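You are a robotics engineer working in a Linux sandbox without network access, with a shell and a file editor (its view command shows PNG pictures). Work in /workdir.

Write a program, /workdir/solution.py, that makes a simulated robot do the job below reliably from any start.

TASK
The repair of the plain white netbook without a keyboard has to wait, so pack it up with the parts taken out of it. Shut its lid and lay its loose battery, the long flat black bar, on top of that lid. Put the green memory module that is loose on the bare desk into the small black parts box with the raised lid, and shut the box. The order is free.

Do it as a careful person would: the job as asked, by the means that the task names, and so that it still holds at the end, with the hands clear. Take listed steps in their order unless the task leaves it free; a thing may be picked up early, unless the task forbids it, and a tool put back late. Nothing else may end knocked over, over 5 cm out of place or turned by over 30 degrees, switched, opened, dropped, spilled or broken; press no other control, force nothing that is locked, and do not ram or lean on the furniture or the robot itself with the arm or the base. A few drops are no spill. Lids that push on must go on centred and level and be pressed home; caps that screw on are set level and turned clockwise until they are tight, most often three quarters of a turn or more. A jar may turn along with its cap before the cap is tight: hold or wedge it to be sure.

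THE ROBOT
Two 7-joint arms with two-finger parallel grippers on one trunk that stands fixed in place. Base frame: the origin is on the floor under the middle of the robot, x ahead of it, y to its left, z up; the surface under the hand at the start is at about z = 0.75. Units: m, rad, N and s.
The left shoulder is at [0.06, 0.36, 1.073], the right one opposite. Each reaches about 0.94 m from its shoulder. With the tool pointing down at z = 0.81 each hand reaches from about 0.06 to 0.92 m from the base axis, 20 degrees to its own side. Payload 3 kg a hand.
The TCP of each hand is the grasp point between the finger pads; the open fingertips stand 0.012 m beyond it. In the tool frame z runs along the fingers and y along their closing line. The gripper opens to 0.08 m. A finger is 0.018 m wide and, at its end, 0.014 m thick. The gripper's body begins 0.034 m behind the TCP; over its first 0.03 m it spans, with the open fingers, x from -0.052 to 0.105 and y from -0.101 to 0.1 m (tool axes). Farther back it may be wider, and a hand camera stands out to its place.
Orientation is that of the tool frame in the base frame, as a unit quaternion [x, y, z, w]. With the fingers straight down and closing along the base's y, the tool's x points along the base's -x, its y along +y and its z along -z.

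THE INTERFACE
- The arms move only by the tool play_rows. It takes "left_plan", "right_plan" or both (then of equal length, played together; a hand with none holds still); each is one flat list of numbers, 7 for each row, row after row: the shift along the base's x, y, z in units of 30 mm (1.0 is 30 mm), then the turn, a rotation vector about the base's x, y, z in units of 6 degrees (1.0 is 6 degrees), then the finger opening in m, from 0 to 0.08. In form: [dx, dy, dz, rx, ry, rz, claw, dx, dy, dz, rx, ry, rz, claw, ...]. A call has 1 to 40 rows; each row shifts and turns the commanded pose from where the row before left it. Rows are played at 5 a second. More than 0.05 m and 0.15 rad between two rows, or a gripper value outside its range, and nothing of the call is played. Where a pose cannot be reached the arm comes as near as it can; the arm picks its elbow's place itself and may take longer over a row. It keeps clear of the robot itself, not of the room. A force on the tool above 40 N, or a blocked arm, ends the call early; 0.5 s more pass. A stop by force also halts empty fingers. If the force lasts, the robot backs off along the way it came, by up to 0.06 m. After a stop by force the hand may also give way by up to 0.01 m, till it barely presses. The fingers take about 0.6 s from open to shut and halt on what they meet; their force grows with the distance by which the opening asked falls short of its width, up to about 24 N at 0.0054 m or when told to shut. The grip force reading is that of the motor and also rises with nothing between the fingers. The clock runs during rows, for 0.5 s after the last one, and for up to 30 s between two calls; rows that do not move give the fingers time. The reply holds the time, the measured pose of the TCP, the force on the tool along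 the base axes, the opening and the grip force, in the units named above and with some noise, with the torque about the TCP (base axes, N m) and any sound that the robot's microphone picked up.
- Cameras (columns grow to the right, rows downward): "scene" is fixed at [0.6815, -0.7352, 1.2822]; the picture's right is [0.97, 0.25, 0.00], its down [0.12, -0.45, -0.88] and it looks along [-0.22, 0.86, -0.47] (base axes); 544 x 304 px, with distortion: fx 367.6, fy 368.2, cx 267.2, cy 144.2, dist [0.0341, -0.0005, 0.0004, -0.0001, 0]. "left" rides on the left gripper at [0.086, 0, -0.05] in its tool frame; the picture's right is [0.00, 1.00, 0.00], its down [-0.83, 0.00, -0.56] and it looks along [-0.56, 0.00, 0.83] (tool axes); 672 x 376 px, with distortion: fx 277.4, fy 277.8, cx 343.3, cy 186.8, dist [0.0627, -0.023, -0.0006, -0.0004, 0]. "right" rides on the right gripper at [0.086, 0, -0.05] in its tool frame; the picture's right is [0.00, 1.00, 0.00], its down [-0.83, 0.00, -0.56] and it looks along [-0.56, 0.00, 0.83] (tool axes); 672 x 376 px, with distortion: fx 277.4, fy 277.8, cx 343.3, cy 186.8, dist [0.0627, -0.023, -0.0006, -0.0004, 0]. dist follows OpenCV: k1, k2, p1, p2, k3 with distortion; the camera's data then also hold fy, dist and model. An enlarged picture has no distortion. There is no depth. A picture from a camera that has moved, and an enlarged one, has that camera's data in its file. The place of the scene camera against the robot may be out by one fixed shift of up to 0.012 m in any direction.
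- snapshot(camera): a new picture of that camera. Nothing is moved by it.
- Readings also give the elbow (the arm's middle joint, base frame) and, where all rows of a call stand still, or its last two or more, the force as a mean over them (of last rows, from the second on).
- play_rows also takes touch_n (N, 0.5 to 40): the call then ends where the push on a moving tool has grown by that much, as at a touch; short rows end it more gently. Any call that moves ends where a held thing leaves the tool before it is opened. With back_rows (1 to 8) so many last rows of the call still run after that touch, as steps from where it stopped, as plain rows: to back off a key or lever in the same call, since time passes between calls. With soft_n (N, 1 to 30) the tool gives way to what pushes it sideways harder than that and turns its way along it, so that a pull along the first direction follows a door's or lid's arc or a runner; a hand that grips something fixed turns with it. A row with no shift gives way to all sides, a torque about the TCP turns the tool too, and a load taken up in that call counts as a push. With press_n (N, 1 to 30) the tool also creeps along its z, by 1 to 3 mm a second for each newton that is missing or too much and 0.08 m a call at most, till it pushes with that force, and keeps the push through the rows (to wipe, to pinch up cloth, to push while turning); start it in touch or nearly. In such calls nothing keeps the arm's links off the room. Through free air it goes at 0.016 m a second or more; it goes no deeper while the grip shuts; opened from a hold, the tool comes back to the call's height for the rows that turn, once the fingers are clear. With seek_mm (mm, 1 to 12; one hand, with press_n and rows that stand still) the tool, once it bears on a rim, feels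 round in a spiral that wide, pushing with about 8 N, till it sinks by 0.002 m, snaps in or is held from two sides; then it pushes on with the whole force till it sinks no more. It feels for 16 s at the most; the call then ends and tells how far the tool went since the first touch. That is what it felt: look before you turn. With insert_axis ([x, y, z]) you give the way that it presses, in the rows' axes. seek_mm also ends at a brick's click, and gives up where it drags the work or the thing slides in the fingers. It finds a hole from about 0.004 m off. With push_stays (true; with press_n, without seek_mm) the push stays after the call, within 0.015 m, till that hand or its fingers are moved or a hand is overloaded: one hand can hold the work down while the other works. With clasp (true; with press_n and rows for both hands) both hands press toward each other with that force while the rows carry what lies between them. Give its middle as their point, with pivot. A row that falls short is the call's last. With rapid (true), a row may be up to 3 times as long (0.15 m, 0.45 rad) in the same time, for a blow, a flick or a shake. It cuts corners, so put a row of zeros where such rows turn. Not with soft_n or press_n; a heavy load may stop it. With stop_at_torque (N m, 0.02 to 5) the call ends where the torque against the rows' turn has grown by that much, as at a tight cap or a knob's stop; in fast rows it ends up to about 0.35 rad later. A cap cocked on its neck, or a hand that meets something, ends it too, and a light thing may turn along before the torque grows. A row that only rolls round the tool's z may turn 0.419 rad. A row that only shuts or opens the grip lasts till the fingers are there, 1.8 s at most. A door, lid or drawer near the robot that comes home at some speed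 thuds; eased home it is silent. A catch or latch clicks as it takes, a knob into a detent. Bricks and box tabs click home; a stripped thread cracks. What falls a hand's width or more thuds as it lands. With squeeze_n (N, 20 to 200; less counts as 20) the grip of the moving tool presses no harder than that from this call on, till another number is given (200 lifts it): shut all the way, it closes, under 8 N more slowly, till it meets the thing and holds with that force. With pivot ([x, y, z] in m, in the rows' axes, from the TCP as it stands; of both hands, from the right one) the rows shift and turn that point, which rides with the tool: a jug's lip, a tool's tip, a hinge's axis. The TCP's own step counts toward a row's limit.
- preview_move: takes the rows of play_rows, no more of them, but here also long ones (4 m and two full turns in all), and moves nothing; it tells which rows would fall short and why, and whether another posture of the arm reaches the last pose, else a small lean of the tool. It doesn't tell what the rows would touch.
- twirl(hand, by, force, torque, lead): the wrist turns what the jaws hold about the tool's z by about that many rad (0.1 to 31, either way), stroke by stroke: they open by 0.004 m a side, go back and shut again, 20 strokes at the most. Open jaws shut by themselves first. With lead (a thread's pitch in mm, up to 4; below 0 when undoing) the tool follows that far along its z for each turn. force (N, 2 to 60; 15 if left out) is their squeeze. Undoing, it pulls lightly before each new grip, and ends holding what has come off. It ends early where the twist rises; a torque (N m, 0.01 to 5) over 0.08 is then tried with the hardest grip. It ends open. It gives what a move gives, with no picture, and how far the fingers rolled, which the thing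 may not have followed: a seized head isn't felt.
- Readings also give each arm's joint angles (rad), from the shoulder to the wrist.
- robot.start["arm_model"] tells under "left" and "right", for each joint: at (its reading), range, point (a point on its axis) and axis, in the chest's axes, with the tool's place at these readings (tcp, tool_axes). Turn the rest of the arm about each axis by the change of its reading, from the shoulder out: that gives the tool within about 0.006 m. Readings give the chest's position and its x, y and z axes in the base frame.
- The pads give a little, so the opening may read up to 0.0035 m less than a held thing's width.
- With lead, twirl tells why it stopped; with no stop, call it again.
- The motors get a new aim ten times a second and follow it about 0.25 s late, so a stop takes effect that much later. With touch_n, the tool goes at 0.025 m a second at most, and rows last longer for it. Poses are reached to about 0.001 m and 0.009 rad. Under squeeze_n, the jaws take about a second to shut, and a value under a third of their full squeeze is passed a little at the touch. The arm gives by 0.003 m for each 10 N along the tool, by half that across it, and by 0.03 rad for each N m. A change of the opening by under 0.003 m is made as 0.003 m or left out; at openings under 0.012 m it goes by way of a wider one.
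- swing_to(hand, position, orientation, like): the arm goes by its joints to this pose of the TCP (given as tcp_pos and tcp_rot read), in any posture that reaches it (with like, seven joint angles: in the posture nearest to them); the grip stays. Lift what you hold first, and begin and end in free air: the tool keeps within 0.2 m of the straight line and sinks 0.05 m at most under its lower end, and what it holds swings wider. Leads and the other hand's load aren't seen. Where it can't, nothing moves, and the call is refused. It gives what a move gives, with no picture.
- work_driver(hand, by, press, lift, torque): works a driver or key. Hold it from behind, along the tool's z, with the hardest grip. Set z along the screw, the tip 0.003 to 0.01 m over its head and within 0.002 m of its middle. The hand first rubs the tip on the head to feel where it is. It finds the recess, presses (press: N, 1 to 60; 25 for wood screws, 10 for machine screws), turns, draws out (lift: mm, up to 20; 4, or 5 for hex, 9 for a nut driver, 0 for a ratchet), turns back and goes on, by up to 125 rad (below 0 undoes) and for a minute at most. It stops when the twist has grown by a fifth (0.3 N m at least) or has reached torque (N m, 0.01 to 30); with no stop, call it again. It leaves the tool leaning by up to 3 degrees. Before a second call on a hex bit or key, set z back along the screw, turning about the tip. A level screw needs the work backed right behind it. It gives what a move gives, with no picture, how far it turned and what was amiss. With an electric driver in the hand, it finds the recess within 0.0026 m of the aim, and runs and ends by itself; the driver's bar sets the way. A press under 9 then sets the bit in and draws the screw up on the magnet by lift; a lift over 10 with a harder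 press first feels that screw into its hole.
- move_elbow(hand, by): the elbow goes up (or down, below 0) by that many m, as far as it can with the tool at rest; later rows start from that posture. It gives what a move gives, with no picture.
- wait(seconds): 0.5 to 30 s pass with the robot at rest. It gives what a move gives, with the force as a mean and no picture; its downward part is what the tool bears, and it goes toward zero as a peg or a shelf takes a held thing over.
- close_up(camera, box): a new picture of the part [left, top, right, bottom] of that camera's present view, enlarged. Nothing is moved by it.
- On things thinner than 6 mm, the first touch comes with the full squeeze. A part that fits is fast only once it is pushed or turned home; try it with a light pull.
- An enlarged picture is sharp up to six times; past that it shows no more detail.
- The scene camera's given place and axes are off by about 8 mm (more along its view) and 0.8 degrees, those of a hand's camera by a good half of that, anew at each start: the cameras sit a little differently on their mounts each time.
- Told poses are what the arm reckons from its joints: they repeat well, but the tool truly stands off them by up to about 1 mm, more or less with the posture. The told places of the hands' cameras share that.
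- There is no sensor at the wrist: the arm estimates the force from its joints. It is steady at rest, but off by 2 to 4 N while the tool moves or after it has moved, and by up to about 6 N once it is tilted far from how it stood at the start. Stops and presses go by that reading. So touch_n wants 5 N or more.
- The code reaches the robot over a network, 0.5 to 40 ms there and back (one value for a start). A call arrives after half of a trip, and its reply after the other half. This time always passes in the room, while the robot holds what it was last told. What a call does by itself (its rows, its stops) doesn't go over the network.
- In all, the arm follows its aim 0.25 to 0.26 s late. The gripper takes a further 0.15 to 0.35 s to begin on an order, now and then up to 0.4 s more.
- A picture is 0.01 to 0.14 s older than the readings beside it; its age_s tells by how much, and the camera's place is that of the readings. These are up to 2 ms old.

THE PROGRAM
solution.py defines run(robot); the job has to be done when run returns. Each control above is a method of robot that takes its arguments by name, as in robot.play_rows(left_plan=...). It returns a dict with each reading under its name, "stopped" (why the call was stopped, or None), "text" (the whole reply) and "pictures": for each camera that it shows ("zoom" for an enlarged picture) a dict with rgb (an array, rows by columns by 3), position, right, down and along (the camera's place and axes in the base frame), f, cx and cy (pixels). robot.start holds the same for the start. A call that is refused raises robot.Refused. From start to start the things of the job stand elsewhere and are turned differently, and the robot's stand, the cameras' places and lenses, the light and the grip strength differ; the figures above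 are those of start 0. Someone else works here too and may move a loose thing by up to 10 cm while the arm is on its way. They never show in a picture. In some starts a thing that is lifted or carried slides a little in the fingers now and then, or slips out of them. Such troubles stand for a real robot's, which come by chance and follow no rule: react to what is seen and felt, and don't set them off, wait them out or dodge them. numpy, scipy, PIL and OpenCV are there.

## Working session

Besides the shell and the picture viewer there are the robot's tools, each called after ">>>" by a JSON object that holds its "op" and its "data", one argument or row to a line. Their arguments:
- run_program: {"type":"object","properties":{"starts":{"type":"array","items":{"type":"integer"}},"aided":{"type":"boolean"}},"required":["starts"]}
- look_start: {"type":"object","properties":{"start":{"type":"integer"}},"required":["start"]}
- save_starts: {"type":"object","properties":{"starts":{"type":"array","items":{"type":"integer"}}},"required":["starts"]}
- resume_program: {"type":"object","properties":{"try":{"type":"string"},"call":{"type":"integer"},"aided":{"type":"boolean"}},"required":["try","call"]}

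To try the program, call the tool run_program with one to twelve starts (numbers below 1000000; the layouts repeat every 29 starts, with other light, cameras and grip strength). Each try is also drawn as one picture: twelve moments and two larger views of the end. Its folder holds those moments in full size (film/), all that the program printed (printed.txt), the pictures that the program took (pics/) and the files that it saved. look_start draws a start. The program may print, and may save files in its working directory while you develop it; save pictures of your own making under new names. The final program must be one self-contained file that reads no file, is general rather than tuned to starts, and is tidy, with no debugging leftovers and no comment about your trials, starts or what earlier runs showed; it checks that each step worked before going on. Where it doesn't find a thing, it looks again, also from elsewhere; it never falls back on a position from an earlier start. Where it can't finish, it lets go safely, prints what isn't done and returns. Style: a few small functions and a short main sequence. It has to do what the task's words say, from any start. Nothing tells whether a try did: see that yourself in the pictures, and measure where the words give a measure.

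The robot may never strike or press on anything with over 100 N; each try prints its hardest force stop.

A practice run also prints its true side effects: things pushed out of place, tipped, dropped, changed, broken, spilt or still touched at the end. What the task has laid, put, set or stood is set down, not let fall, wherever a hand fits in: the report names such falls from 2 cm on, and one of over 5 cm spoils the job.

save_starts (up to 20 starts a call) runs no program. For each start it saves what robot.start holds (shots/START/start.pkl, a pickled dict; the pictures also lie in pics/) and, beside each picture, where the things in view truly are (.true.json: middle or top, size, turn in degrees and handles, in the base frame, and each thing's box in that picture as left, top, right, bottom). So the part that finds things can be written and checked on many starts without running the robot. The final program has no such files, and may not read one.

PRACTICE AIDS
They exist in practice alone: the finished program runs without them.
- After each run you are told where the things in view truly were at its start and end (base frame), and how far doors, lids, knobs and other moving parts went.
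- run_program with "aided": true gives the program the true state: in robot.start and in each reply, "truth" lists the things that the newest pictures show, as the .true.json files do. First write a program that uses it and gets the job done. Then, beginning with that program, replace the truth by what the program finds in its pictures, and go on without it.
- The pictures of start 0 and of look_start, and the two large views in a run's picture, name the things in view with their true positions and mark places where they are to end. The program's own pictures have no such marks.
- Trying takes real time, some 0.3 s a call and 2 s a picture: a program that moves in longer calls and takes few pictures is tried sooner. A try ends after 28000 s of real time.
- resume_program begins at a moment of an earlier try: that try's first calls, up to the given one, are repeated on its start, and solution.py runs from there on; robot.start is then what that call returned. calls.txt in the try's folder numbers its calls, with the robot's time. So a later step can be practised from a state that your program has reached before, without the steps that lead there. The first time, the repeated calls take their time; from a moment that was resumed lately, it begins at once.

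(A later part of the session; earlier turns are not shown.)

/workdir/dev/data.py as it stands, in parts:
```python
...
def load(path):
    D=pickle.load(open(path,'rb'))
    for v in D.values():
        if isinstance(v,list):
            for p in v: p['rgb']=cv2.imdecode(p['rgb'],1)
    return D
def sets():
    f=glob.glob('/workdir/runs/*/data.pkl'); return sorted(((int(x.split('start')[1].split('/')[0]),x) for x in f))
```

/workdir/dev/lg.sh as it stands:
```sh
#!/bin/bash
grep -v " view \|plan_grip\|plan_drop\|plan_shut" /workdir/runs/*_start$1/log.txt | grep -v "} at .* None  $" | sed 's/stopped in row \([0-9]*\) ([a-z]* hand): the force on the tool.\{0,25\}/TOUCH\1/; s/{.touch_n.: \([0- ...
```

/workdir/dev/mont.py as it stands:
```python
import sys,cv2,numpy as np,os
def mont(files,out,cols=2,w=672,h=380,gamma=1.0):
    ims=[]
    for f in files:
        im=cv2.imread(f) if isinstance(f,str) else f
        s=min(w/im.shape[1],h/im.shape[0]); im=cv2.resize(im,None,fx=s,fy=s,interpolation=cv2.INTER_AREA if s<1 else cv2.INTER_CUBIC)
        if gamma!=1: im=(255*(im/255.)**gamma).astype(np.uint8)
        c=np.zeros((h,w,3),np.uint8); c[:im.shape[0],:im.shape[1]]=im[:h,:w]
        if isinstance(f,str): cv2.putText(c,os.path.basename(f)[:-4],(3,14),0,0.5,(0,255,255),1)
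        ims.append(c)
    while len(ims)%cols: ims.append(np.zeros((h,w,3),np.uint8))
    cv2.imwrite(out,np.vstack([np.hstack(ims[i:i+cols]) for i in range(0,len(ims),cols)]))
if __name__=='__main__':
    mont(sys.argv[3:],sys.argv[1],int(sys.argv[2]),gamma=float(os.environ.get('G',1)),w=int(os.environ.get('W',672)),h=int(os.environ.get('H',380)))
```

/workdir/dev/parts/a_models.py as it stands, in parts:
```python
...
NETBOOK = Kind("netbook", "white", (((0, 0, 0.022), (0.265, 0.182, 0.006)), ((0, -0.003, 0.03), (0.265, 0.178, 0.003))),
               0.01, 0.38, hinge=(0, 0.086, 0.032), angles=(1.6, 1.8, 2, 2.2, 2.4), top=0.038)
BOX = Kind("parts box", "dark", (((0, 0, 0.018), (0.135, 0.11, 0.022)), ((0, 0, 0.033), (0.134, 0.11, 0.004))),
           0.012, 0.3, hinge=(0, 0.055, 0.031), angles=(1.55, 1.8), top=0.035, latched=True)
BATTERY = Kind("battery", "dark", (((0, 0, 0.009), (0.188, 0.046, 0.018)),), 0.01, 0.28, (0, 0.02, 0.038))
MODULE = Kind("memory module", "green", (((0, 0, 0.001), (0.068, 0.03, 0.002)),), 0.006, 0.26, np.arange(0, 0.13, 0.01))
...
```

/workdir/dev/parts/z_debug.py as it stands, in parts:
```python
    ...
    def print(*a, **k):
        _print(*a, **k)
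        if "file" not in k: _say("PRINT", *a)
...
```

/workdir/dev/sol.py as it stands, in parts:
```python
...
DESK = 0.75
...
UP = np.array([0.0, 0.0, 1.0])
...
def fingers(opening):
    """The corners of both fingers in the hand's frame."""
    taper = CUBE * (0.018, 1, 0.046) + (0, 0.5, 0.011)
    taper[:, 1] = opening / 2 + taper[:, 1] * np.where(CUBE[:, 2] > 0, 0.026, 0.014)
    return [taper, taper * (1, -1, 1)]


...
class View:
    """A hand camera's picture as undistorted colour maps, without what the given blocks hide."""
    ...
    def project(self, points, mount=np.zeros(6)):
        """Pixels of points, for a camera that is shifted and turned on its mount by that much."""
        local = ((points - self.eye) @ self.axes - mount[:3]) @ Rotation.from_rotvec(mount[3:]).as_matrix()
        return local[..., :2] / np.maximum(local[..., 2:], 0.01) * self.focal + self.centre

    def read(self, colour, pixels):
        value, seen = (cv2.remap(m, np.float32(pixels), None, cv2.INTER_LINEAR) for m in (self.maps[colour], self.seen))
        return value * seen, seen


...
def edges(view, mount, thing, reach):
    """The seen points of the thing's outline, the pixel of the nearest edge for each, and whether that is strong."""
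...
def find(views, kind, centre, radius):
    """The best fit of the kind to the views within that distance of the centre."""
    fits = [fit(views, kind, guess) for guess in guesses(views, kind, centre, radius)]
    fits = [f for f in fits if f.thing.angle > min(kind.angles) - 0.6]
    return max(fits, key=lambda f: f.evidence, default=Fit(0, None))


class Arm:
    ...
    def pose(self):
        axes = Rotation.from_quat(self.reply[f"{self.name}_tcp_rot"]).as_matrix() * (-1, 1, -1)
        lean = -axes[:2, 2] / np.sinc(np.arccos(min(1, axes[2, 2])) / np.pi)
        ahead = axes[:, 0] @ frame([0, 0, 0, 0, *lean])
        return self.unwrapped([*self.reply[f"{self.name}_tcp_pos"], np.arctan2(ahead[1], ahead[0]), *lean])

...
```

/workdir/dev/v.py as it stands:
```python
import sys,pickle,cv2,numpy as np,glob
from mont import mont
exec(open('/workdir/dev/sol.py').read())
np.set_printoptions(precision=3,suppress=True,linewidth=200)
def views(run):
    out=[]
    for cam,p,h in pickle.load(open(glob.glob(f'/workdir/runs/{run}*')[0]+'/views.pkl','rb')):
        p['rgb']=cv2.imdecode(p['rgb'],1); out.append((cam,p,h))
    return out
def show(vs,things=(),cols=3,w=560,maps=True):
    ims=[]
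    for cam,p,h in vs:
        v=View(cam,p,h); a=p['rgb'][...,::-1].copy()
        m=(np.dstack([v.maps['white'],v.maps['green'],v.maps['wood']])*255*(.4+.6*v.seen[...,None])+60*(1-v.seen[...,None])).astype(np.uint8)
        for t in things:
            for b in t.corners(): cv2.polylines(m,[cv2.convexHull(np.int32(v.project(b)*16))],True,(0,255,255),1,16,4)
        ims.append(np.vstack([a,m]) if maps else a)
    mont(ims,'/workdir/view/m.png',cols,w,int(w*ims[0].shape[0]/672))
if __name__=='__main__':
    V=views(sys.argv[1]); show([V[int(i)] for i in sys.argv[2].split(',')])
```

```bash
cd /workdir/dev; ./lg.sh 203 150; cat data.py; cat t7.py; cat t10.py
```

```text
 20 find netbook 6 views r 0.48 -> 212 [ 0.319 0.202 0.751 5.214 0.001 -0.001 2.348]
 31 find netbook 3 views r 0.13 -> 225 [ 0.32 0.201 0.751 5.212 -0.003 -0.006 2.33 ]
 47 confirm netbook here 15 [-0.005 0.002 -0.001 0.001 -0. 0. 0.011]
 48 find netbook 1 views r 0.12 -> 19 [0.409 0.259 0.75 3.62 0.001 0.001 3.036]
 63 play left t 100.2 tn14 at [ 0.32 0.201 0.802 0.342 -0.193 -0.129] F [-0.9, 0.3, 2.2] open 0.0 TOUCH16
 71 find netbook 3 views r 0.13 -> 212 [ 0.317 0.199 0.751 2.062 0.001 -0.009 -0.011]
 73 find battery 6 views r 0.48 -> 153 [ 0.55 -0.228 0.747 0.003 0.003 0.003 -0. ]
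 83 find battery 3 views r 0.13 -> 152 [ 0.551 -0.226 0.753 0.004 0.003 0. -0. ]
 94 confirm battery here 26 [-0.005 0.004 0.003 0.002 -0.005 0. 0. ]
 95 find battery 1 views r 0.12 -> 26 [ 0.547 -0.222 0.756 0.006 -0.004 0. -0. ]
 96 play right t 153.6 tn6 at [ 0.572 -0.226 0.781 -0.002 0.002 -0. ] F [0.0, -0.3, 0.3] open 0.0699 TOUCH7
 99 PRINT Setback: the grip missed the battery
 108 find netbook 3 views r 0.13 -> 212 [ 0.318 0.2 0.751 5.203 0.005 -0.007 -0.026]
 117 find battery 3 views r 0.13 -> 129 [ 0.524 -0.211 0.756 0.004 0.002 0. 0. ]
 128 confirm battery here 23 [-0.002 0.004 -0.001 0.009 -0.001 -0. -0. ]
 128 find battery 1 views r 0.12 -> 23 [ 0.522 -0.206 0.754 0.013 -0.001 -0. 0. ]
 129 play right t 216.4 tn6 at [ 0.523 -0.21 0.8 0.004 0.004 0.006] F [0.4, 0.8, -0.8] open 0.0699 TOUCH5
 133 PRINT Setback: the grip missed the battery
 143 find netbook 3 views r 0.13 -> 212 [ 0.318 0.2 0.751 5.204 0.005 -0.007 -0.023]
 152 find battery 3 views r 0.13 -> 101 [ 0.524 -0.21 0.755 0.003 0.004 0.001 0. ]
 162 confirm battery here 20 [-0.004 0.004 -0. 0.008 -0.001 0. 0. ]
 164 find battery 1 views r 0.12 -> 20 [ 0.52 -0.207 0.755 3.152 -0.001 0. 0. ]
 166 play right t 281.9 tn6 at [ 0.544 -0.211 0.772 0.004 -0.002 0.002] F [0.4, 0.7, -0.4] open 0.058 TOUCH8
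 174 confirm netbook here 7 [ 0.007 0.004 -0. 0.003 -0.001 -0. -0.015]
 175 find netbook 1 views r 0.12 -> 10 [ 0.292 0.265 0.751 5.224 -0. 0. -0.023]
 178 play right t 300.5 tn6 at [ 0.305 0.216 0.813 2.319 0. -0. ] F [0.8, 1.6, -2.3] open 0.0458 TOUCH7
 191 find netbook 3 views r 0.13 -> 211 [ 0.317 0.199 0.751 2.062 0.001 -0.01 -0.011]
 192 find battery 3 views r 0.13 -> 142 [ 0.317 0.2 0.786 2.316 0.006 -0.006 0. ]
 194 find box 6 views r 0.48 -> 114 [ 0.734 -0.014 0.752 1.134 0.006 0.004 1.73 ]
 216 find box 6 views r 0.13 -> 190 [ 0.734 -0.015 0.752 1.133 -0.01 0.01 1.763]
 218 find module 6 views r 0.48 -> 34 [ 0.33 -0.152 0.74 1.579 0.001 -0. -0. ]
 228 find module 3 views r 0.13 -> 68 [ 0.342 -0.151 0.742 1.58 -0. 0. 0. ]
 238 confirm module here 38 [-0.006 -0.001 0.008 -0.007 0. 0.003 -0. ]
 238 find module 1 views r 0.12 -> 38 [ 0.336 -0.153 0.751 1.57 0.001 0.003 0. ]
 240 play right t 402.1 tn6 at [ 0.342 -0.171 0.763 1.585 0.001 0.004] F [1.7, 0.8, -0.7] open 0.054 TOUCH12
 247 confirm box here 41 [ 0.004 -0.008 0.007 0.009 0.006 -0.001 -0.036]
 248 find box 1 views r 0.12 -> 40 [ 0.738 -0.023 0.759 1.144 0.003 -0.001 1.705]
 256 play right t 423.5 tn6 at [ 0.751 -0.023 0.77 2.706 -0.005 0.005] F [1.1, 2.3, -2.8] open 0.0298 TOUCH15
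 276 find box 6 views r 0.13 -> 210 [ 0.733 -0.016 0.751 1.131 -0.008 0.009 1.761]
 278 find module 6 views r 0.13 -> 118 [ 0.733 -0.014 0.759 2.705 -0.001 -0.001 0. ]
 280 find box 6 views r 0.13 -> 141 [ 0.734 -0.016 0.751 1.128 -0.003 -0.005 1.42 ]
 289 confirm box here -26 [ 0.013 -0.014 0.009 -0.083 -0.001 -0.004 0.298]
 290 find box 1 views r 0.12 -> -15 [ 0.594 -0.007 0.748 1.765 -0. -0.003 1.239]
 290 PRINT Setback: the box seems to have moved
 308 find box 6 views r 0.13 -> 210 [ 0.734 -0.016 0.751 1.131 -0.011 0.01 1.764]
 317 confirm box here -25 [-0. -0.007 -0.003 0.048 -0. -0.001 0.01 ]
 327 play right t 549.6 tn14 at [ 0.734 -0.015 0.796 2.673 0.003 -0.003] F [0.9, 0.7, 8.4] open 0.0 None CLICK 
 327 PRINT Setback: the right hand touched nothing
 346 find box 6 views r 0.13 -> 46 [ 0.735 -0.016 0.753 1.132 -0.004 0.001 1.477]
 355 confirm box here -57 [-0.002 -0.005 0.012 -0.042 0. -0. -0.088]
 363 PRINT Setback: the right hand touched nothing
 381 find box 6 views r 0.13 -> 27 [ 0.735 -0.015 0.754 1.132 -0.005 0.003 1.463]
 383 find box 6 views r 0.13 -> 318 [ 0.736 -0.015 0.752 1.128 -0.003 -0.004 0.016]
 392 confirm box here 64 [ 0.002 -0.007 0.004 0.017 0. 0.004 0.034]
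 397 play right t 691.2 tn14 at [ 0.737 -0.014 0.798 2.659 0.003 0.003] F [0.9, 0.4, -0.2] open 0.0 TOUCH17
 400 end
import pickle,cv2,glob,numpy as np,sys
def load(path):
    D=pickle.load(open(path,'rb'))
    for v in D.values():
        if isinstance(v,list):
            for p in v: p['rgb']=cv2.imdecode(p['rgb'],1)
    return D
def sets():
    f=glob.glob('/workdir/runs/*/data.pkl'); return sorted(((int(x.split('start')[1].split('/')[0]),x) for x in f))
from data import *; import time
exec(open('parts/a_models.py').read()+open('parts/b_vision.py').read())
np.set_printoptions(precision=1,suppress=True,linewidth=200)
def true(T,kind):
    n={'netbook':'plain netbook','battery':'netbook battery'}.get(kind.name,kind.name)
    t=T[n]; return np.array([*t['centre'][:2],t['centre'][2]-t['size'][2]/2,np.radians(t['yaw']),0,0,np.radians(T.get(n+' lid',{}).get('now',0))])
def err(p,t,kind):
    e=p-t; e[3]=wrap(e[3]) if kind.hinge[1] else wrap(2*e[3])/2
    return np.r_[e[:3]*1000,np.degrees(e[3:])]
def mkview(p,o=.08):
    R=Rotation.from_quat(p['quat']).as_matrix()*[-1,1,-1]
    return View(p['hand'],p,[p['tcp']+(CUBE*(.026,.03,.056)+(0,s*(o/2+.012),.012))@R.T for s in(-1,1)])
if __name__=='__main__':
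  for kind,tag in ((NETBOOK,'net'),(BOX,'box'),(BATTERY,'bat'),(MODULE,'mod')):
    if len(sys.argv)>1 and tag not in sys.argv[1]: continue
    for n,f in sets():
        D=load(f); t=true(D['truth'],kind); out=f'{tag} {n:3d} '
        for tg,c,r in(('over',(.6,0),.45),(tag,t[:2]+.03,.16)):
            V=[mkview(p) for p in D[tg]]; t0=time.time()
            G=guesses(V,kind,c,r); t1=time.time()
            F=[fit(V,kind,g) for g in G]; F=[f for f in F if abs(f[2].angle)>.35 or not kind.hinge[1]]; i=int(np.argmax([x[0] for x in F])); ok=[abs(err(x[2].pose,t,kind)[[0,1,3,6]]).max()<12 for x in F]
            out+=f"| #{i} e{F[i][0]:.0f} s{F[i][1]:.2f} bad{max([x[0] for x,o in zip(F,ok) if not o]+[0]):.0f} {err(F[i][2].pose,t,kind)[[0,1,2,3,6]]} "
        print(out,flush=True)
from t7 import *; from mont import mont
ims=[]
for n in (101,105,107):
    D=load(dict(sets())[n]); V=[mkview(p) for t in('over','net','bat','box','mod') for p in D[t]]
    xs,ys=np.arange(.15,1.1,.005),np.arange(-.55,.55,.005); zs=np.arange(.005,.16,.01)
    grid=np.stack(np.meshgrid(xs,ys,DESK,indexing='ij'),-1)[:,:,0]
    t0=time.time()
    W=np.array([[sum(v.read(c,v.project(grid+UP*z))[0] for v in V) for c in('wood','white')] for z in zs]); print(time.time()-t0)
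    for wh,thr in((0,1.5),(1,1.5),(1,2.5)):
        occ=W[:,0]+wh*W[:,1]*(zs>.04)[:,None,None]<thr
        H=np.cumprod(occ,axis=0).sum(0)*.01
        im=cv2.applyColorMap(np.uint8(H/.16*255),cv2.COLORMAP_TURBO)[::-1,::-1].copy()
        px=lambda p:(np.c_[(.55-p[:,1]),(1.1-p[:,0])]/.005).astype(np.int32)
        cv2.polylines(im,[cv2.convexHull(px(Thing(BOX,true(D['truth'],BOX)).corners()[0]))],True,(255,255,255))
        ims.append(im)
mont(ims,'/workdir/view/m.png',3,500,432)
```

View /workdir/start0/pics/000_scene.png

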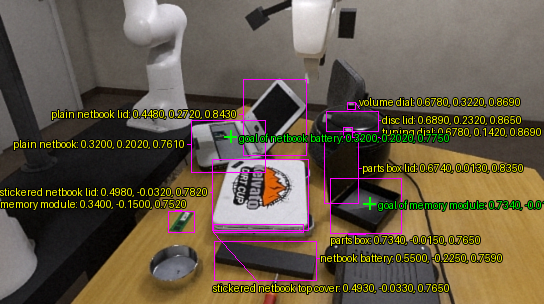

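```bash
cd /workdir/dev; grep " view " ../runs/010_start203/log.txt | head -24; python3 v.py 010_start203 13,14,15,16,17,18
```

```text
    2 view 0 left [0.482 0.024 1.2  ]
    4 view 1 left [0.525 0.323 1.201]
    6 view 2 left [0.78  0.16  1.201]
    9 view 3 right [ 0.483 -0.024  1.202]
   11 view 4 right [ 0.525 -0.325  1.201]
   13 view 5 right [ 0.78  -0.161  1.201]
   24 view 6 left [0.213 0.093 1.131]
   26 view 7 left [0.326 0.335 1.132]
   28 view 8 left [0.466 0.158 1.131]
   47 view 9 left [0.473 0.304 1.008]
   65 view 10 left [0.213 0.093 1.131]
   67 view 11 left [0.326 0.334 1.13 ]
   69 view 12 left [0.467 0.159 1.13 ]
   78 view 13 right [ 0.494 -0.132  1.03 ]
   80 view 14 right [ 0.495 -0.326  1.03 ]
   82 view 15 right [ 0.662 -0.229  1.03 ]
   94 view 16 right [ 0.485 -0.228  0.885]
  102 view 17 left [0.212 0.087 1.13 ]
  104 view 18 left [0.325 0.332 1.132]
  106 view 19 left [0.462 0.154 1.13 ]
  112 view 20 right [ 0.494 -0.129  1.03 ]
  113 view 21 right [ 0.495 -0.325  1.031]
  115 view 22 right [ 0.664 -0.225  1.031]
  128 view 23 right [ 0.436 -0.211  0.887]
```

View /workdir/view/m.png

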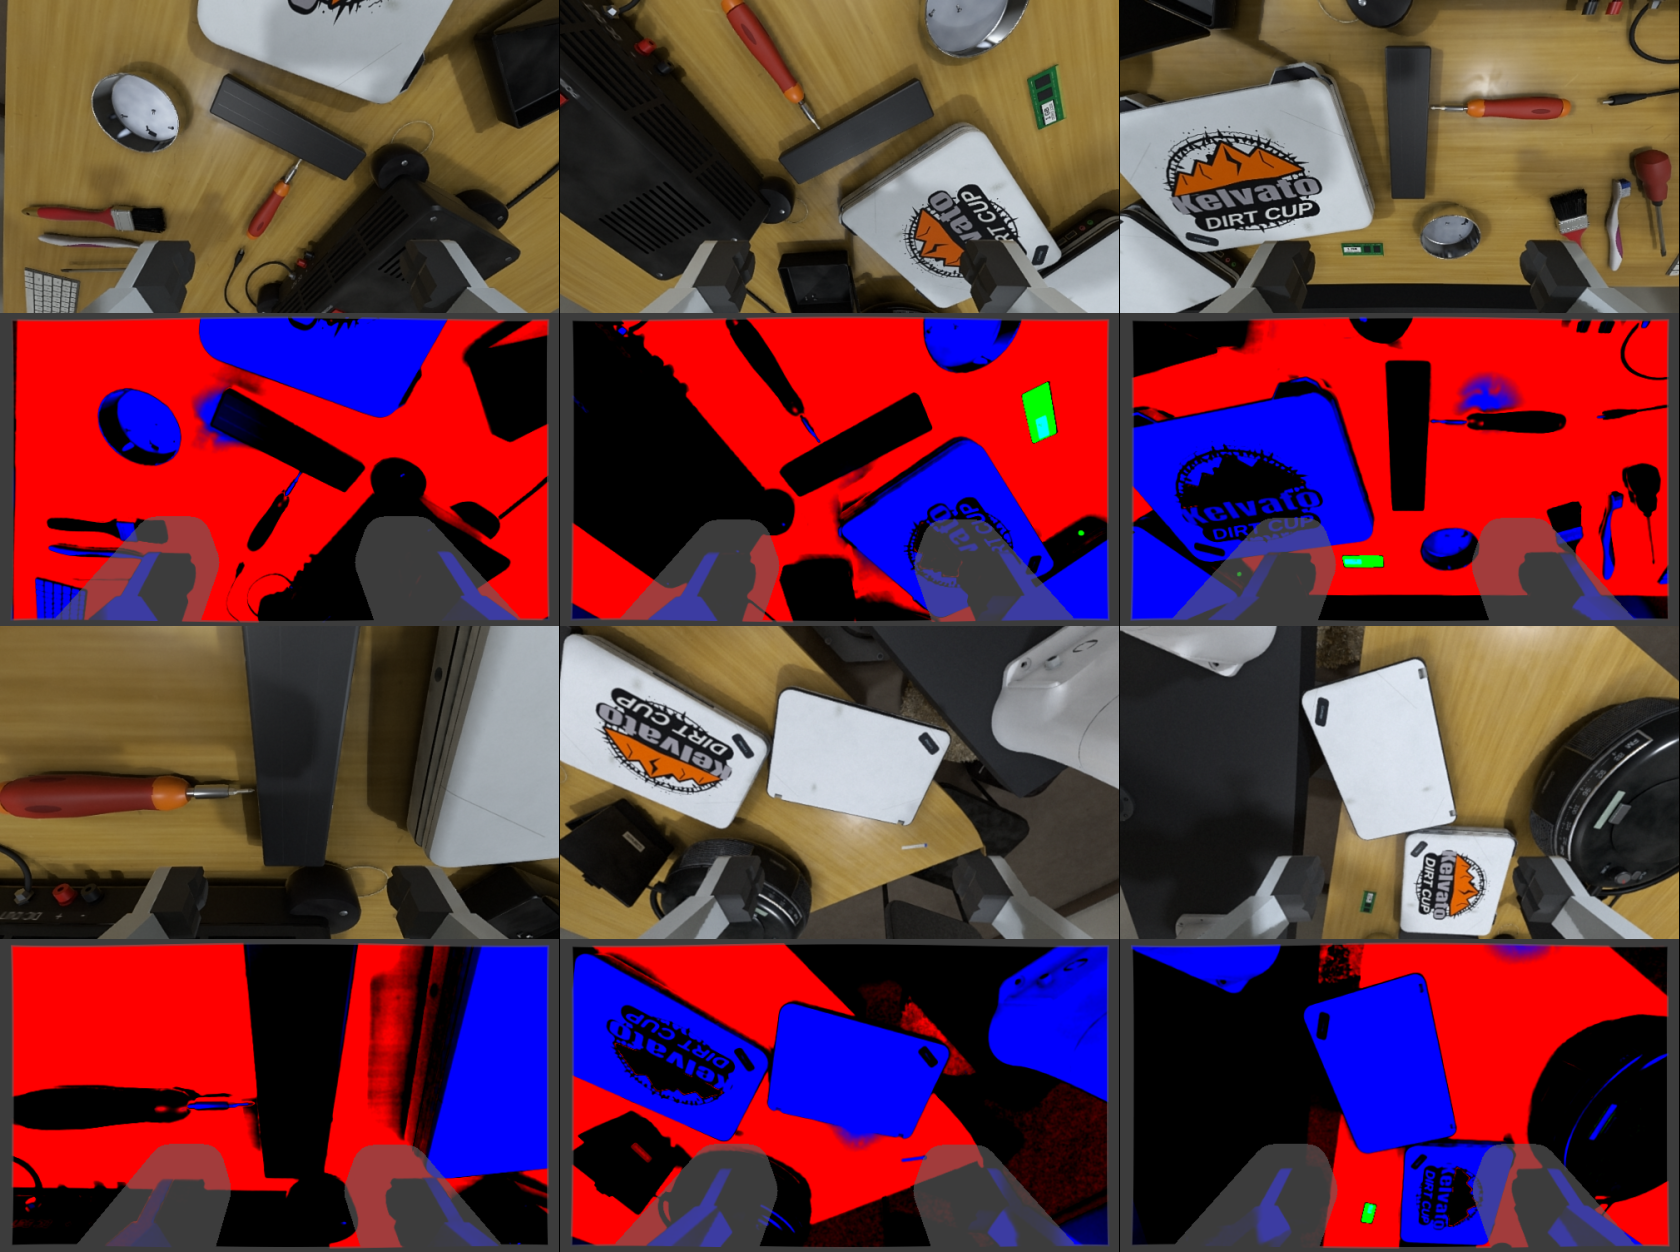

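```bash
cd /workdir/dev; cat ../runs/010_start203/printed.txt | tail -12; ls ../runs/010_start203 | head -20; grep -n -i "force\|stop" ../runs/010_start203/calls.txt | head -10; sed -n 1,3p ../runs/010_start203/calls.txt; grep "play" ../runs/010_start203/log.txt | sed -n 28,40p | cut -c1-260
```

```text
Setback: the grip missed the battery
Setback: the grip missed the battery
Setback: the parts box seems to have moved
Setback: the right hand touched nothing
Setback: the right hand touched nothing
calls.txt
film
film.png
log.txt
pics
printed.txt
solution.py
views.pkl
1 3.0 s play_rows
2 5.3 s play_rows
3 5.3 s snapshot
  241 play right t 404.4 {} at [ 0.342 -0.172  0.763  1.585  0.001  0.004] F [1.6, 1.0, -0.5] open 0.0298 None  
  243 play right t 408.3 {} at [ 0.343 -0.171  0.866  1.585 -0.     0.003] F [0.2, 2.4, -1.2] open 0.0298 None  
  246 play right t 412.6 {} at [ 0.751 -0.024  0.929  2.704 -0.007  0.014] F [0.5, 1.0, -0.8] open 0.0298 None  
  252 play right t 419.9 {'touch_n': 6} at [ 0.751 -0.023  0.785  2.702 -0.007  0.014] F [-0.5, 1.2, -1.1] open 0.0298 None  
  256 play right t 423.5 {'touch_n': 6} at [ 0.751 -0.023  0.77   2.706 -0.005  0.005] F [1.1, 2.3, -2.8] open 0.0298 stopped in row 15 (right hand): the force on the tool changed by as mu  
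  257 play right t 424.6 {} at [ 0.751 -0.023  0.77   2.706 -0.005  0.005] F [1.3, 2.2, -2.5] open 0.0418 None  
  257 play right t 426.0 {} at [ 0.751 -0.023  0.77   2.706 -0.005  0.005] F [1.3, 2.2, -2.5] open 0.0418 None  
  289 play right t 479.8 {'touch_n': 8} at [ 0.665  0.017  0.942  2.665 -0.001 -0.004] F [-1.0, -0.1, -1.5] open 0.0 None  
  317 play right t 528.3 {'touch_n': 8} at [ 0.633  0.031  0.937  2.673  0.    -0.   ] F [-0.4, 0.5, -1.3] open 0.0 None  
  319 play right t 532.3 {'touch_n': 7} at [ 0.633  0.031  0.876  2.673  0.    -0.   ] F [-0.2, 0.2, -0.6] open 0.0 None  
  324 play right t 542.4 {'touch_n': 14} at [ 0.752 -0.025  0.82   2.673 -0.002  0.   ] F [-0.9, 0.3, -1.3] open 0.0 None  
  325 play right t 544.3 {'touch_n': 7} at [ 0.734 -0.016  0.827  2.673  0.    -0.   ] F [1.0, 0.7, -0.2] open 0.0 None  
  325 play right t 545.6 {'touch_n': 14} at [ 0.734 -0.015  0.812  2.673 -0.002  0.   ] F [-0.2, 2.8, -0.1] open 0.0 None  
```

```bash
cd /workdir/dev; cat > t11.py <<'E'
from data import *; from mont import mont
exec(open('sol.py').read())
def mkview(p,o=.08):
    R=Rotation.from_quat(p['quat']).as_matrix()*[-1,1,-1]
    return View(p['hand'],p,[p['tcp']+b@R.T for b in fingers(o)])
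ims=[]
for n in (101,105):
    D=load(dict(sets())[n]); V=[mkview(p) for t in('over','net','bat') for p in D[t]]
    c=.005; xs,ys=np.arange(.2,.95,c),np.arange(-.45,.3,c); zs=np.arange(.005,.13,.01)
    grid=np.stack(np.meshgrid(xs,ys,DESK,indexing='ij'),-1)[:,:,0]
    for k,thr,mf in((1,1.5,5),(7,1.5,1),(9,.9,1)):
        for v in V: v.maps['w2']=cv2.erode(v.maps['wood'],np.ones((k,k)))
        W=np.array([sum(v.read('w2',v.project(grid+UP*z))[0]+.6*(z>.038)*v.read('white',v.project(grid+UP*z))[0] for v in V) for z in zs])
        H=maximum_filter(((W<thr)*zs[:,None,None]).max(0),mf)
        im=cv2.applyColorMap(np.uint8(H/.13*255),cv2.COLORMAP_TURBO)[::-1,::-1].copy()
        ims.append(cv2.resize(im,None,fx=4,fy=4,interpolation=0))
mont(ims,'/workdir/view/m.png',3,500,500)
E
python3 t11.py
```

```text
(no output)
```

View /workdir/view/m.png

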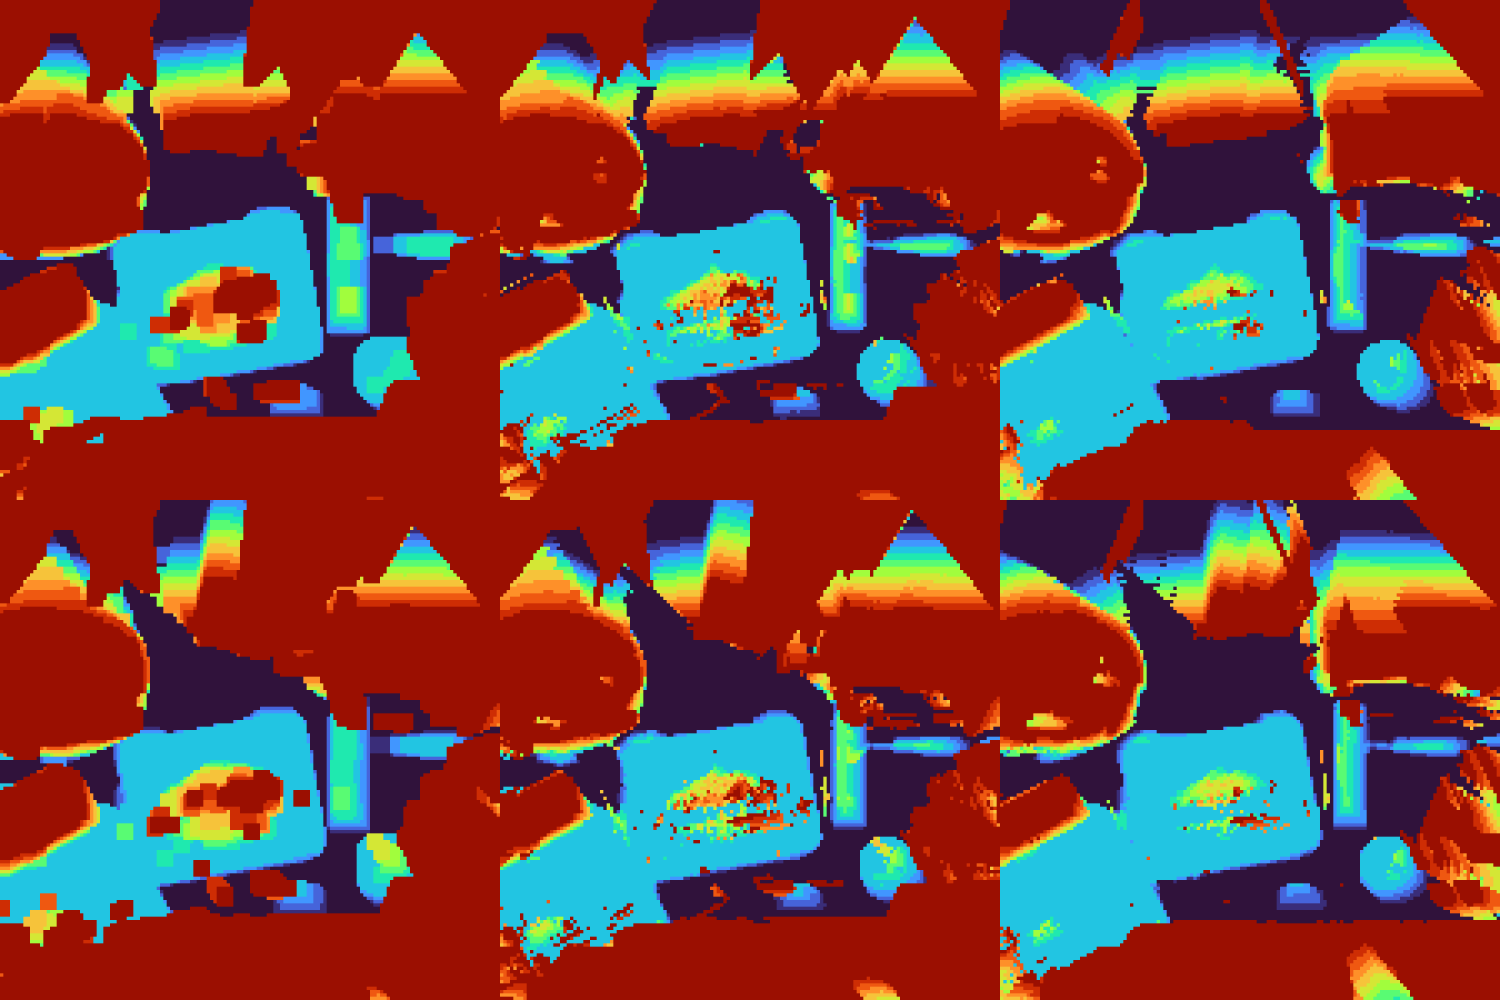

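```bash
cd /workdir/dev; cat ../runs/010_*/log.txt | grep -o "stopped in row.*" | sed 's/row [0-9]*//' | sort | uniq -c; grep -h "t 402.1" ../runs/010_start203/log.txt; ./lg.sh 204 150 | tail -42
```

```text
     14 stopped in  (left hand): the force on the tool changed by as muc  
      2 stopped in  (left hand): the force on the tool changed by as muc  THUD
      5 stopped in  (left hand): the force on the tool changed by as much  
      1 stopped in  (left hand): the held thing left the tool; the comma  
      1 stopped in  (left hand): the held thing left the tool; the comma  THUD
      1 stopped in  (left hand): the held thing left the tool; the commanded pose is now the measured one
     12 stopped in  (right hand): the force on the tool changed by as mu  
      1 stopped in  (right hand): the force on the tool changed by as mu CLICK 
     10 stopped in  (right hand): the force on the tool changed by as muc  
      1 stopped in  (right hand): the force on the tool passed its limit  
  240 play right t 402.1 {'touch_n': 6} at [ 0.342 -0.171  0.763  1.585  0.001  0.004] F [1.7, 0.8, -0.7] open 0.054 stopped in row 12 (right hand): the force on the tool passed its limit  
 280 confirm module here 46 [ 0.004 -0.003 0.002 -0. -0. -0.002 0. ]
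 281 find module 1 views r 0.12 -> 46 [ 0.346 -0.102 0.744 1.576 -0. -0.002 0. ]
 283 play left t 478.1 tn6 at [ 0.341 -0.119 0.762 -1.564 0.001 -0.001] F [0.0, 0.0, 0.5] open 0.0538 TOUCH14
 293 confirm box here 29 [ 0.004 0.001 0.002 -0.004 0. 0.002 0. ]
 293 find box 1 views r 0.12 -> 4 [ 0.817 0.054 0.755 3.199 -0. 0.002 1.735]
 296 play left t 495.3 tn6 at [ 0.816 0.046 0.855 -1.505 0.178 -0.153] F [1.0, 1.3, -0.9] open 0.0297 TOUCH7
 296 PRINT Setback: something is in the way of the module
 304 play left t 510.5 tn6 at [ 0.341 -0.119 0.768 -1.559 -0.001 -0.001] F [-0.2, 1.2, 0.8] open 0.0297 TOUCH9
 321 find box 6 views r 0.13 -> 216 [ 0.812 0.062 0.752 0.061 0.037 -0.002 1.712]
 330 find module 3 views r 0.13 -> 68 [ 0.342 -0.099 0.741 1.596 -0. 0. -0. ]
 341 confirm module here 27 [ 0.005 -0.006 -0.002 -0.011 0. 0. -0. ]
 342 find module 1 views r 0.12 -> 27 [ 0.347 -0.105 0.739 1.584 0. 0. -0. ]
 344 play left t 594.4 tn6 at [ 0.343 -0.098 0.762 -1.55 0.003 0. ] F [0.1, 2.8, 0.9] open 0.0538 TOUCH12
 351 confirm box here -26 [ 0.004 0.001 0.003 -0.01 0.001 0.001 -0.018]
 352 find box 1 views r 0.12 -> 88 [ 0.817 0.049 0.755 0.035 0.002 -0.004 1.821]
 352 PRINT Setback: the box seems to have moved
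 355 play left t 612.2 {} at [ 0.665 0.012 0.916 -1.508 0.122 -0.057] F [1.2, 0.1, 0.4] open 0.0092 stopped in row 10 (left hand): the held thing left
 355 PRINT Setback: the left arm stopped: stopped in row 10 (left hand): the held thing left the tool; the commanded pose is now the measured one
 370 find box 6 views r 0.13 -> 223 [0.812 0.062 0.753 0.062 0.035 0.002 1.72 ]
 378 find module 3 views r 0.13 -> 0 [ 0.468 -0.013 0.87 0.314 0. 0. 0. ]
 385 find module 3 views r 0.13 -> -16 [0.468 0.019 0.87 2.409 0. 0. 0. ]
 401 find module 6 views r 0.48 -> 46 [ 0.69 0.017 0.752 1.414 -0.001 0. -0. ]
 418 find module 6 views r 0.13 -> 123 [0.691 0.016 0.741 1.414 0.001 0. 0. ]
 428 confirm module here 32 [ 0.005 -0.004 -0.002 0.017 0. 0.002 -0. ]
 429 find module 1 views r 0.12 -> 32 [0.696 0.012 0.739 1.429 0. 0.002 0. ]
 431 play left t 779.9 tn6 at [ 0.689 -0.003 0.763 -1.727 0. 0.006] F [-0.1, 0.0, -0.9] open 0.0541 TOUCH13
 436 confirm box here 26 [ 0.005 0.002 0.003 -0.008 0. 0.003 0. ]
 439 play left t 794.8 tn6 at [ 0.815 0.047 0.838 -1.5 0.179 -0.131] F [-0.6, 2.5, 2.0] open 0.0297 TOUCH9
 439 PRINT Setback: something is in the way of the module
 445 play left t 805.7 tn6 at [ 0.688 -0.003 0.778 -1.727 0.001 -0.004] F [0.7, 1.5, 0.5] open 0.0 stopped in row 12 (left hand): the held thing left 
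 462 find box 6 views r 0.13 -> 212 [ 0.811 0.062 0.752 6.342 0.04 -0.001 1.646]
 479 find module 6 views r 0.13 -> 126 [0.691 0.017 0.742 1.4 0. 0. 0. ]
 489 confirm module here 30 [ 0.004 -0.004 0. 0.014 0. 0.001 0. ]
 489 find module 1 views r 0.12 -> 30 [0.696 0.013 0.742 1.414 0. 0.001 0. ]
 492 play left t 910.2 tn6 at [ 0.688 -0.003 0.763 -1.739 0. 0.006] F [0.2, 1.8, 0.7] open 0.0541 TOUCH12
 497 confirm box here 28 [ 0.004 0.001 0.003 -0.005 0. 0.002 -0.012]
 500 play left t 924.5 tn6 at [ 0.814 0.045 0.834 -1.51 0.204 -0.082] F [0.8, 1.5, 1.1] open 0.0297 TOUCH9
 500 PRINT Setback: something is in the way of the module
 500 PRINT Not done: put the module into the box
 500 PRINT Not done: shut the box
 508 play left t 938.7 tn6 at [ 0.688 -0.004 0.763 -1.744 0.004 0.008] F [-0.5, 1.6, -0.1] open 0.0297 TOUCH14
 511 end
```

```bash
cd /workdir/dev; cat > t12.py <<'E'
from v import *
def ev(vs,kind,c,r=.13):
    V=[View(*x) for x in vs]; f=find(V,kind,c,r)
    if f.thing is None: return 'none'
    n=sum(len(edges(v,np.zeros(6),f.thing,2)[3]) for v in V)
    return f'{f.evidence:.0f} of {n} per view {f.evidence/len(V):.0f} {f.thing.pose[[0,1,2,3,6]]}'
V=views('010_start203'); print(len(V))
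SH=(0,.5,1)
print('net open/raised',ev(V[6:9],NETBOOK,(.32,.2))); print('net open/shut',ev(V[6:9],NETBOOK._replace(angles=SH),(.32,.2)))
print('net shut/raised',ev(V[10:13],NETBOOK,(.32,.2))); print('net shut/shut',ev(V[10:13],NETBOOK._replace(angles=SH),(.32,.2)))
print('stickered/shut',ev(V[13:16],NETBOOK._replace(angles=(0,)),(.5,-.03)))
print('no battery',ev(V[10:13],BATTERY,(.32,.2)),ev(V[6:9],BATTERY,(.32,.2)))
print('no module',ev(V[10:13],MODULE,(.32,.2)),ev(V[6:9],MODULE,(.32,.2)))
print('no box',ev(V[13:16],BOX,(.65,-.3)),ev(V[6:9],BOX,(.32,.2)))
for a in (len(V)-7,):
    print('box shut/raised',ev(V[a:a+6],BOX,(.73,-.02))); print('box shut/shut',ev(V[a:a+6],BOX._replace(angles=SH),(.73,-.02)))
    print('no battery',ev(V[a:a+6],BATTERY,(.73,-.1)),ev(V[a:a+6],BATTERY,(.6,-.25)))
for a in (len(V)-21,):
    print('box open/raised',ev(V[a:a+6],BOX,(.73,-.02))); print('box open/shut',ev(V[a:a+6],BOX._replace(angles=SH),(.73,-.02)))
E
python3 t12.py; grep " view " ../runs/010_start203/log.txt | tail -23 | cut -c1-60 | head -10
```

```text
74
net open/raised 222 of 306 per view 74 [0.32  0.201 0.751 5.212 2.331]
net open/shut 72 of 227 per view 24 [ 0.321  0.202  0.749  5.212 -0.007]
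net shut/raised 90 of 278 per view 30 [0.318 0.2   0.752 5.205 1.537]
net shut/shut 212 of 226 per view 71 [ 0.317  0.199  0.751  2.062 -0.012]
stickered/shut 67 of 145 per view 22 [ 0.507 -0.028  0.752  1.756  0.012]
no battery -17 of 99 per view -6 [ 0.223  0.064  0.745  1.559 -0.   ] 16 of 137 per view 5 [0.325 0.177 0.767 2.069 0.   ]
no module -14 of 14 per view -5 [0.19 0.07 0.87 1.78 0.  ] -14 of 14 per view -5 [0.19 0.07 0.87 1.78 0.  ]
no box -46 of 133 per view -15 [ 0.73  -0.232  0.75   4.944  1.187] -69 of 158 per view -23 [ 0.175  0.344  0.75  -0.005  1.426]
box shut/raised 28 of 530 per view 5 [ 0.735 -0.015  0.753  1.133  1.464]
box shut/shut 322 of 370 per view 54 [ 0.736 -0.015  0.752  4.283 -0.016]
no battery -59 of 314 per view -10 [ 0.715  0.021  0.762  1.143 -0.   ] -25 of 81 per view -4 [ 0.701 -0.326  0.787  1.56  -0.   ]
box open/raised 210 of 570 per view 35 [ 0.734 -0.016  0.751  1.131  1.761]
box open/shut 183 of 370 per view 31 [ 0.735 -0.016  0.75   1.133 -0.053]
  274 view 51 right [0.85  0.009 1.049]
  289 view 52 right [ 0.742 -0.023  0.993]
  294 view 53 left [ 0.65  -0.103  1.051]
  296 view 54 left [0.7   0.101 1.051]
  299 view 55 left [ 0.842 -0.041  1.05 ]
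  302 view 56 right [0.653 0.072 1.05 ]
  304 view 57 right [ 0.697 -0.131  1.051]
  306 view 58 right [0.851 0.009 1.05 ]
  317 view 59 right [ 0.71  -0.009  0.988]
  332 view 60 left [ 0.65  -0.103  1.051]
```

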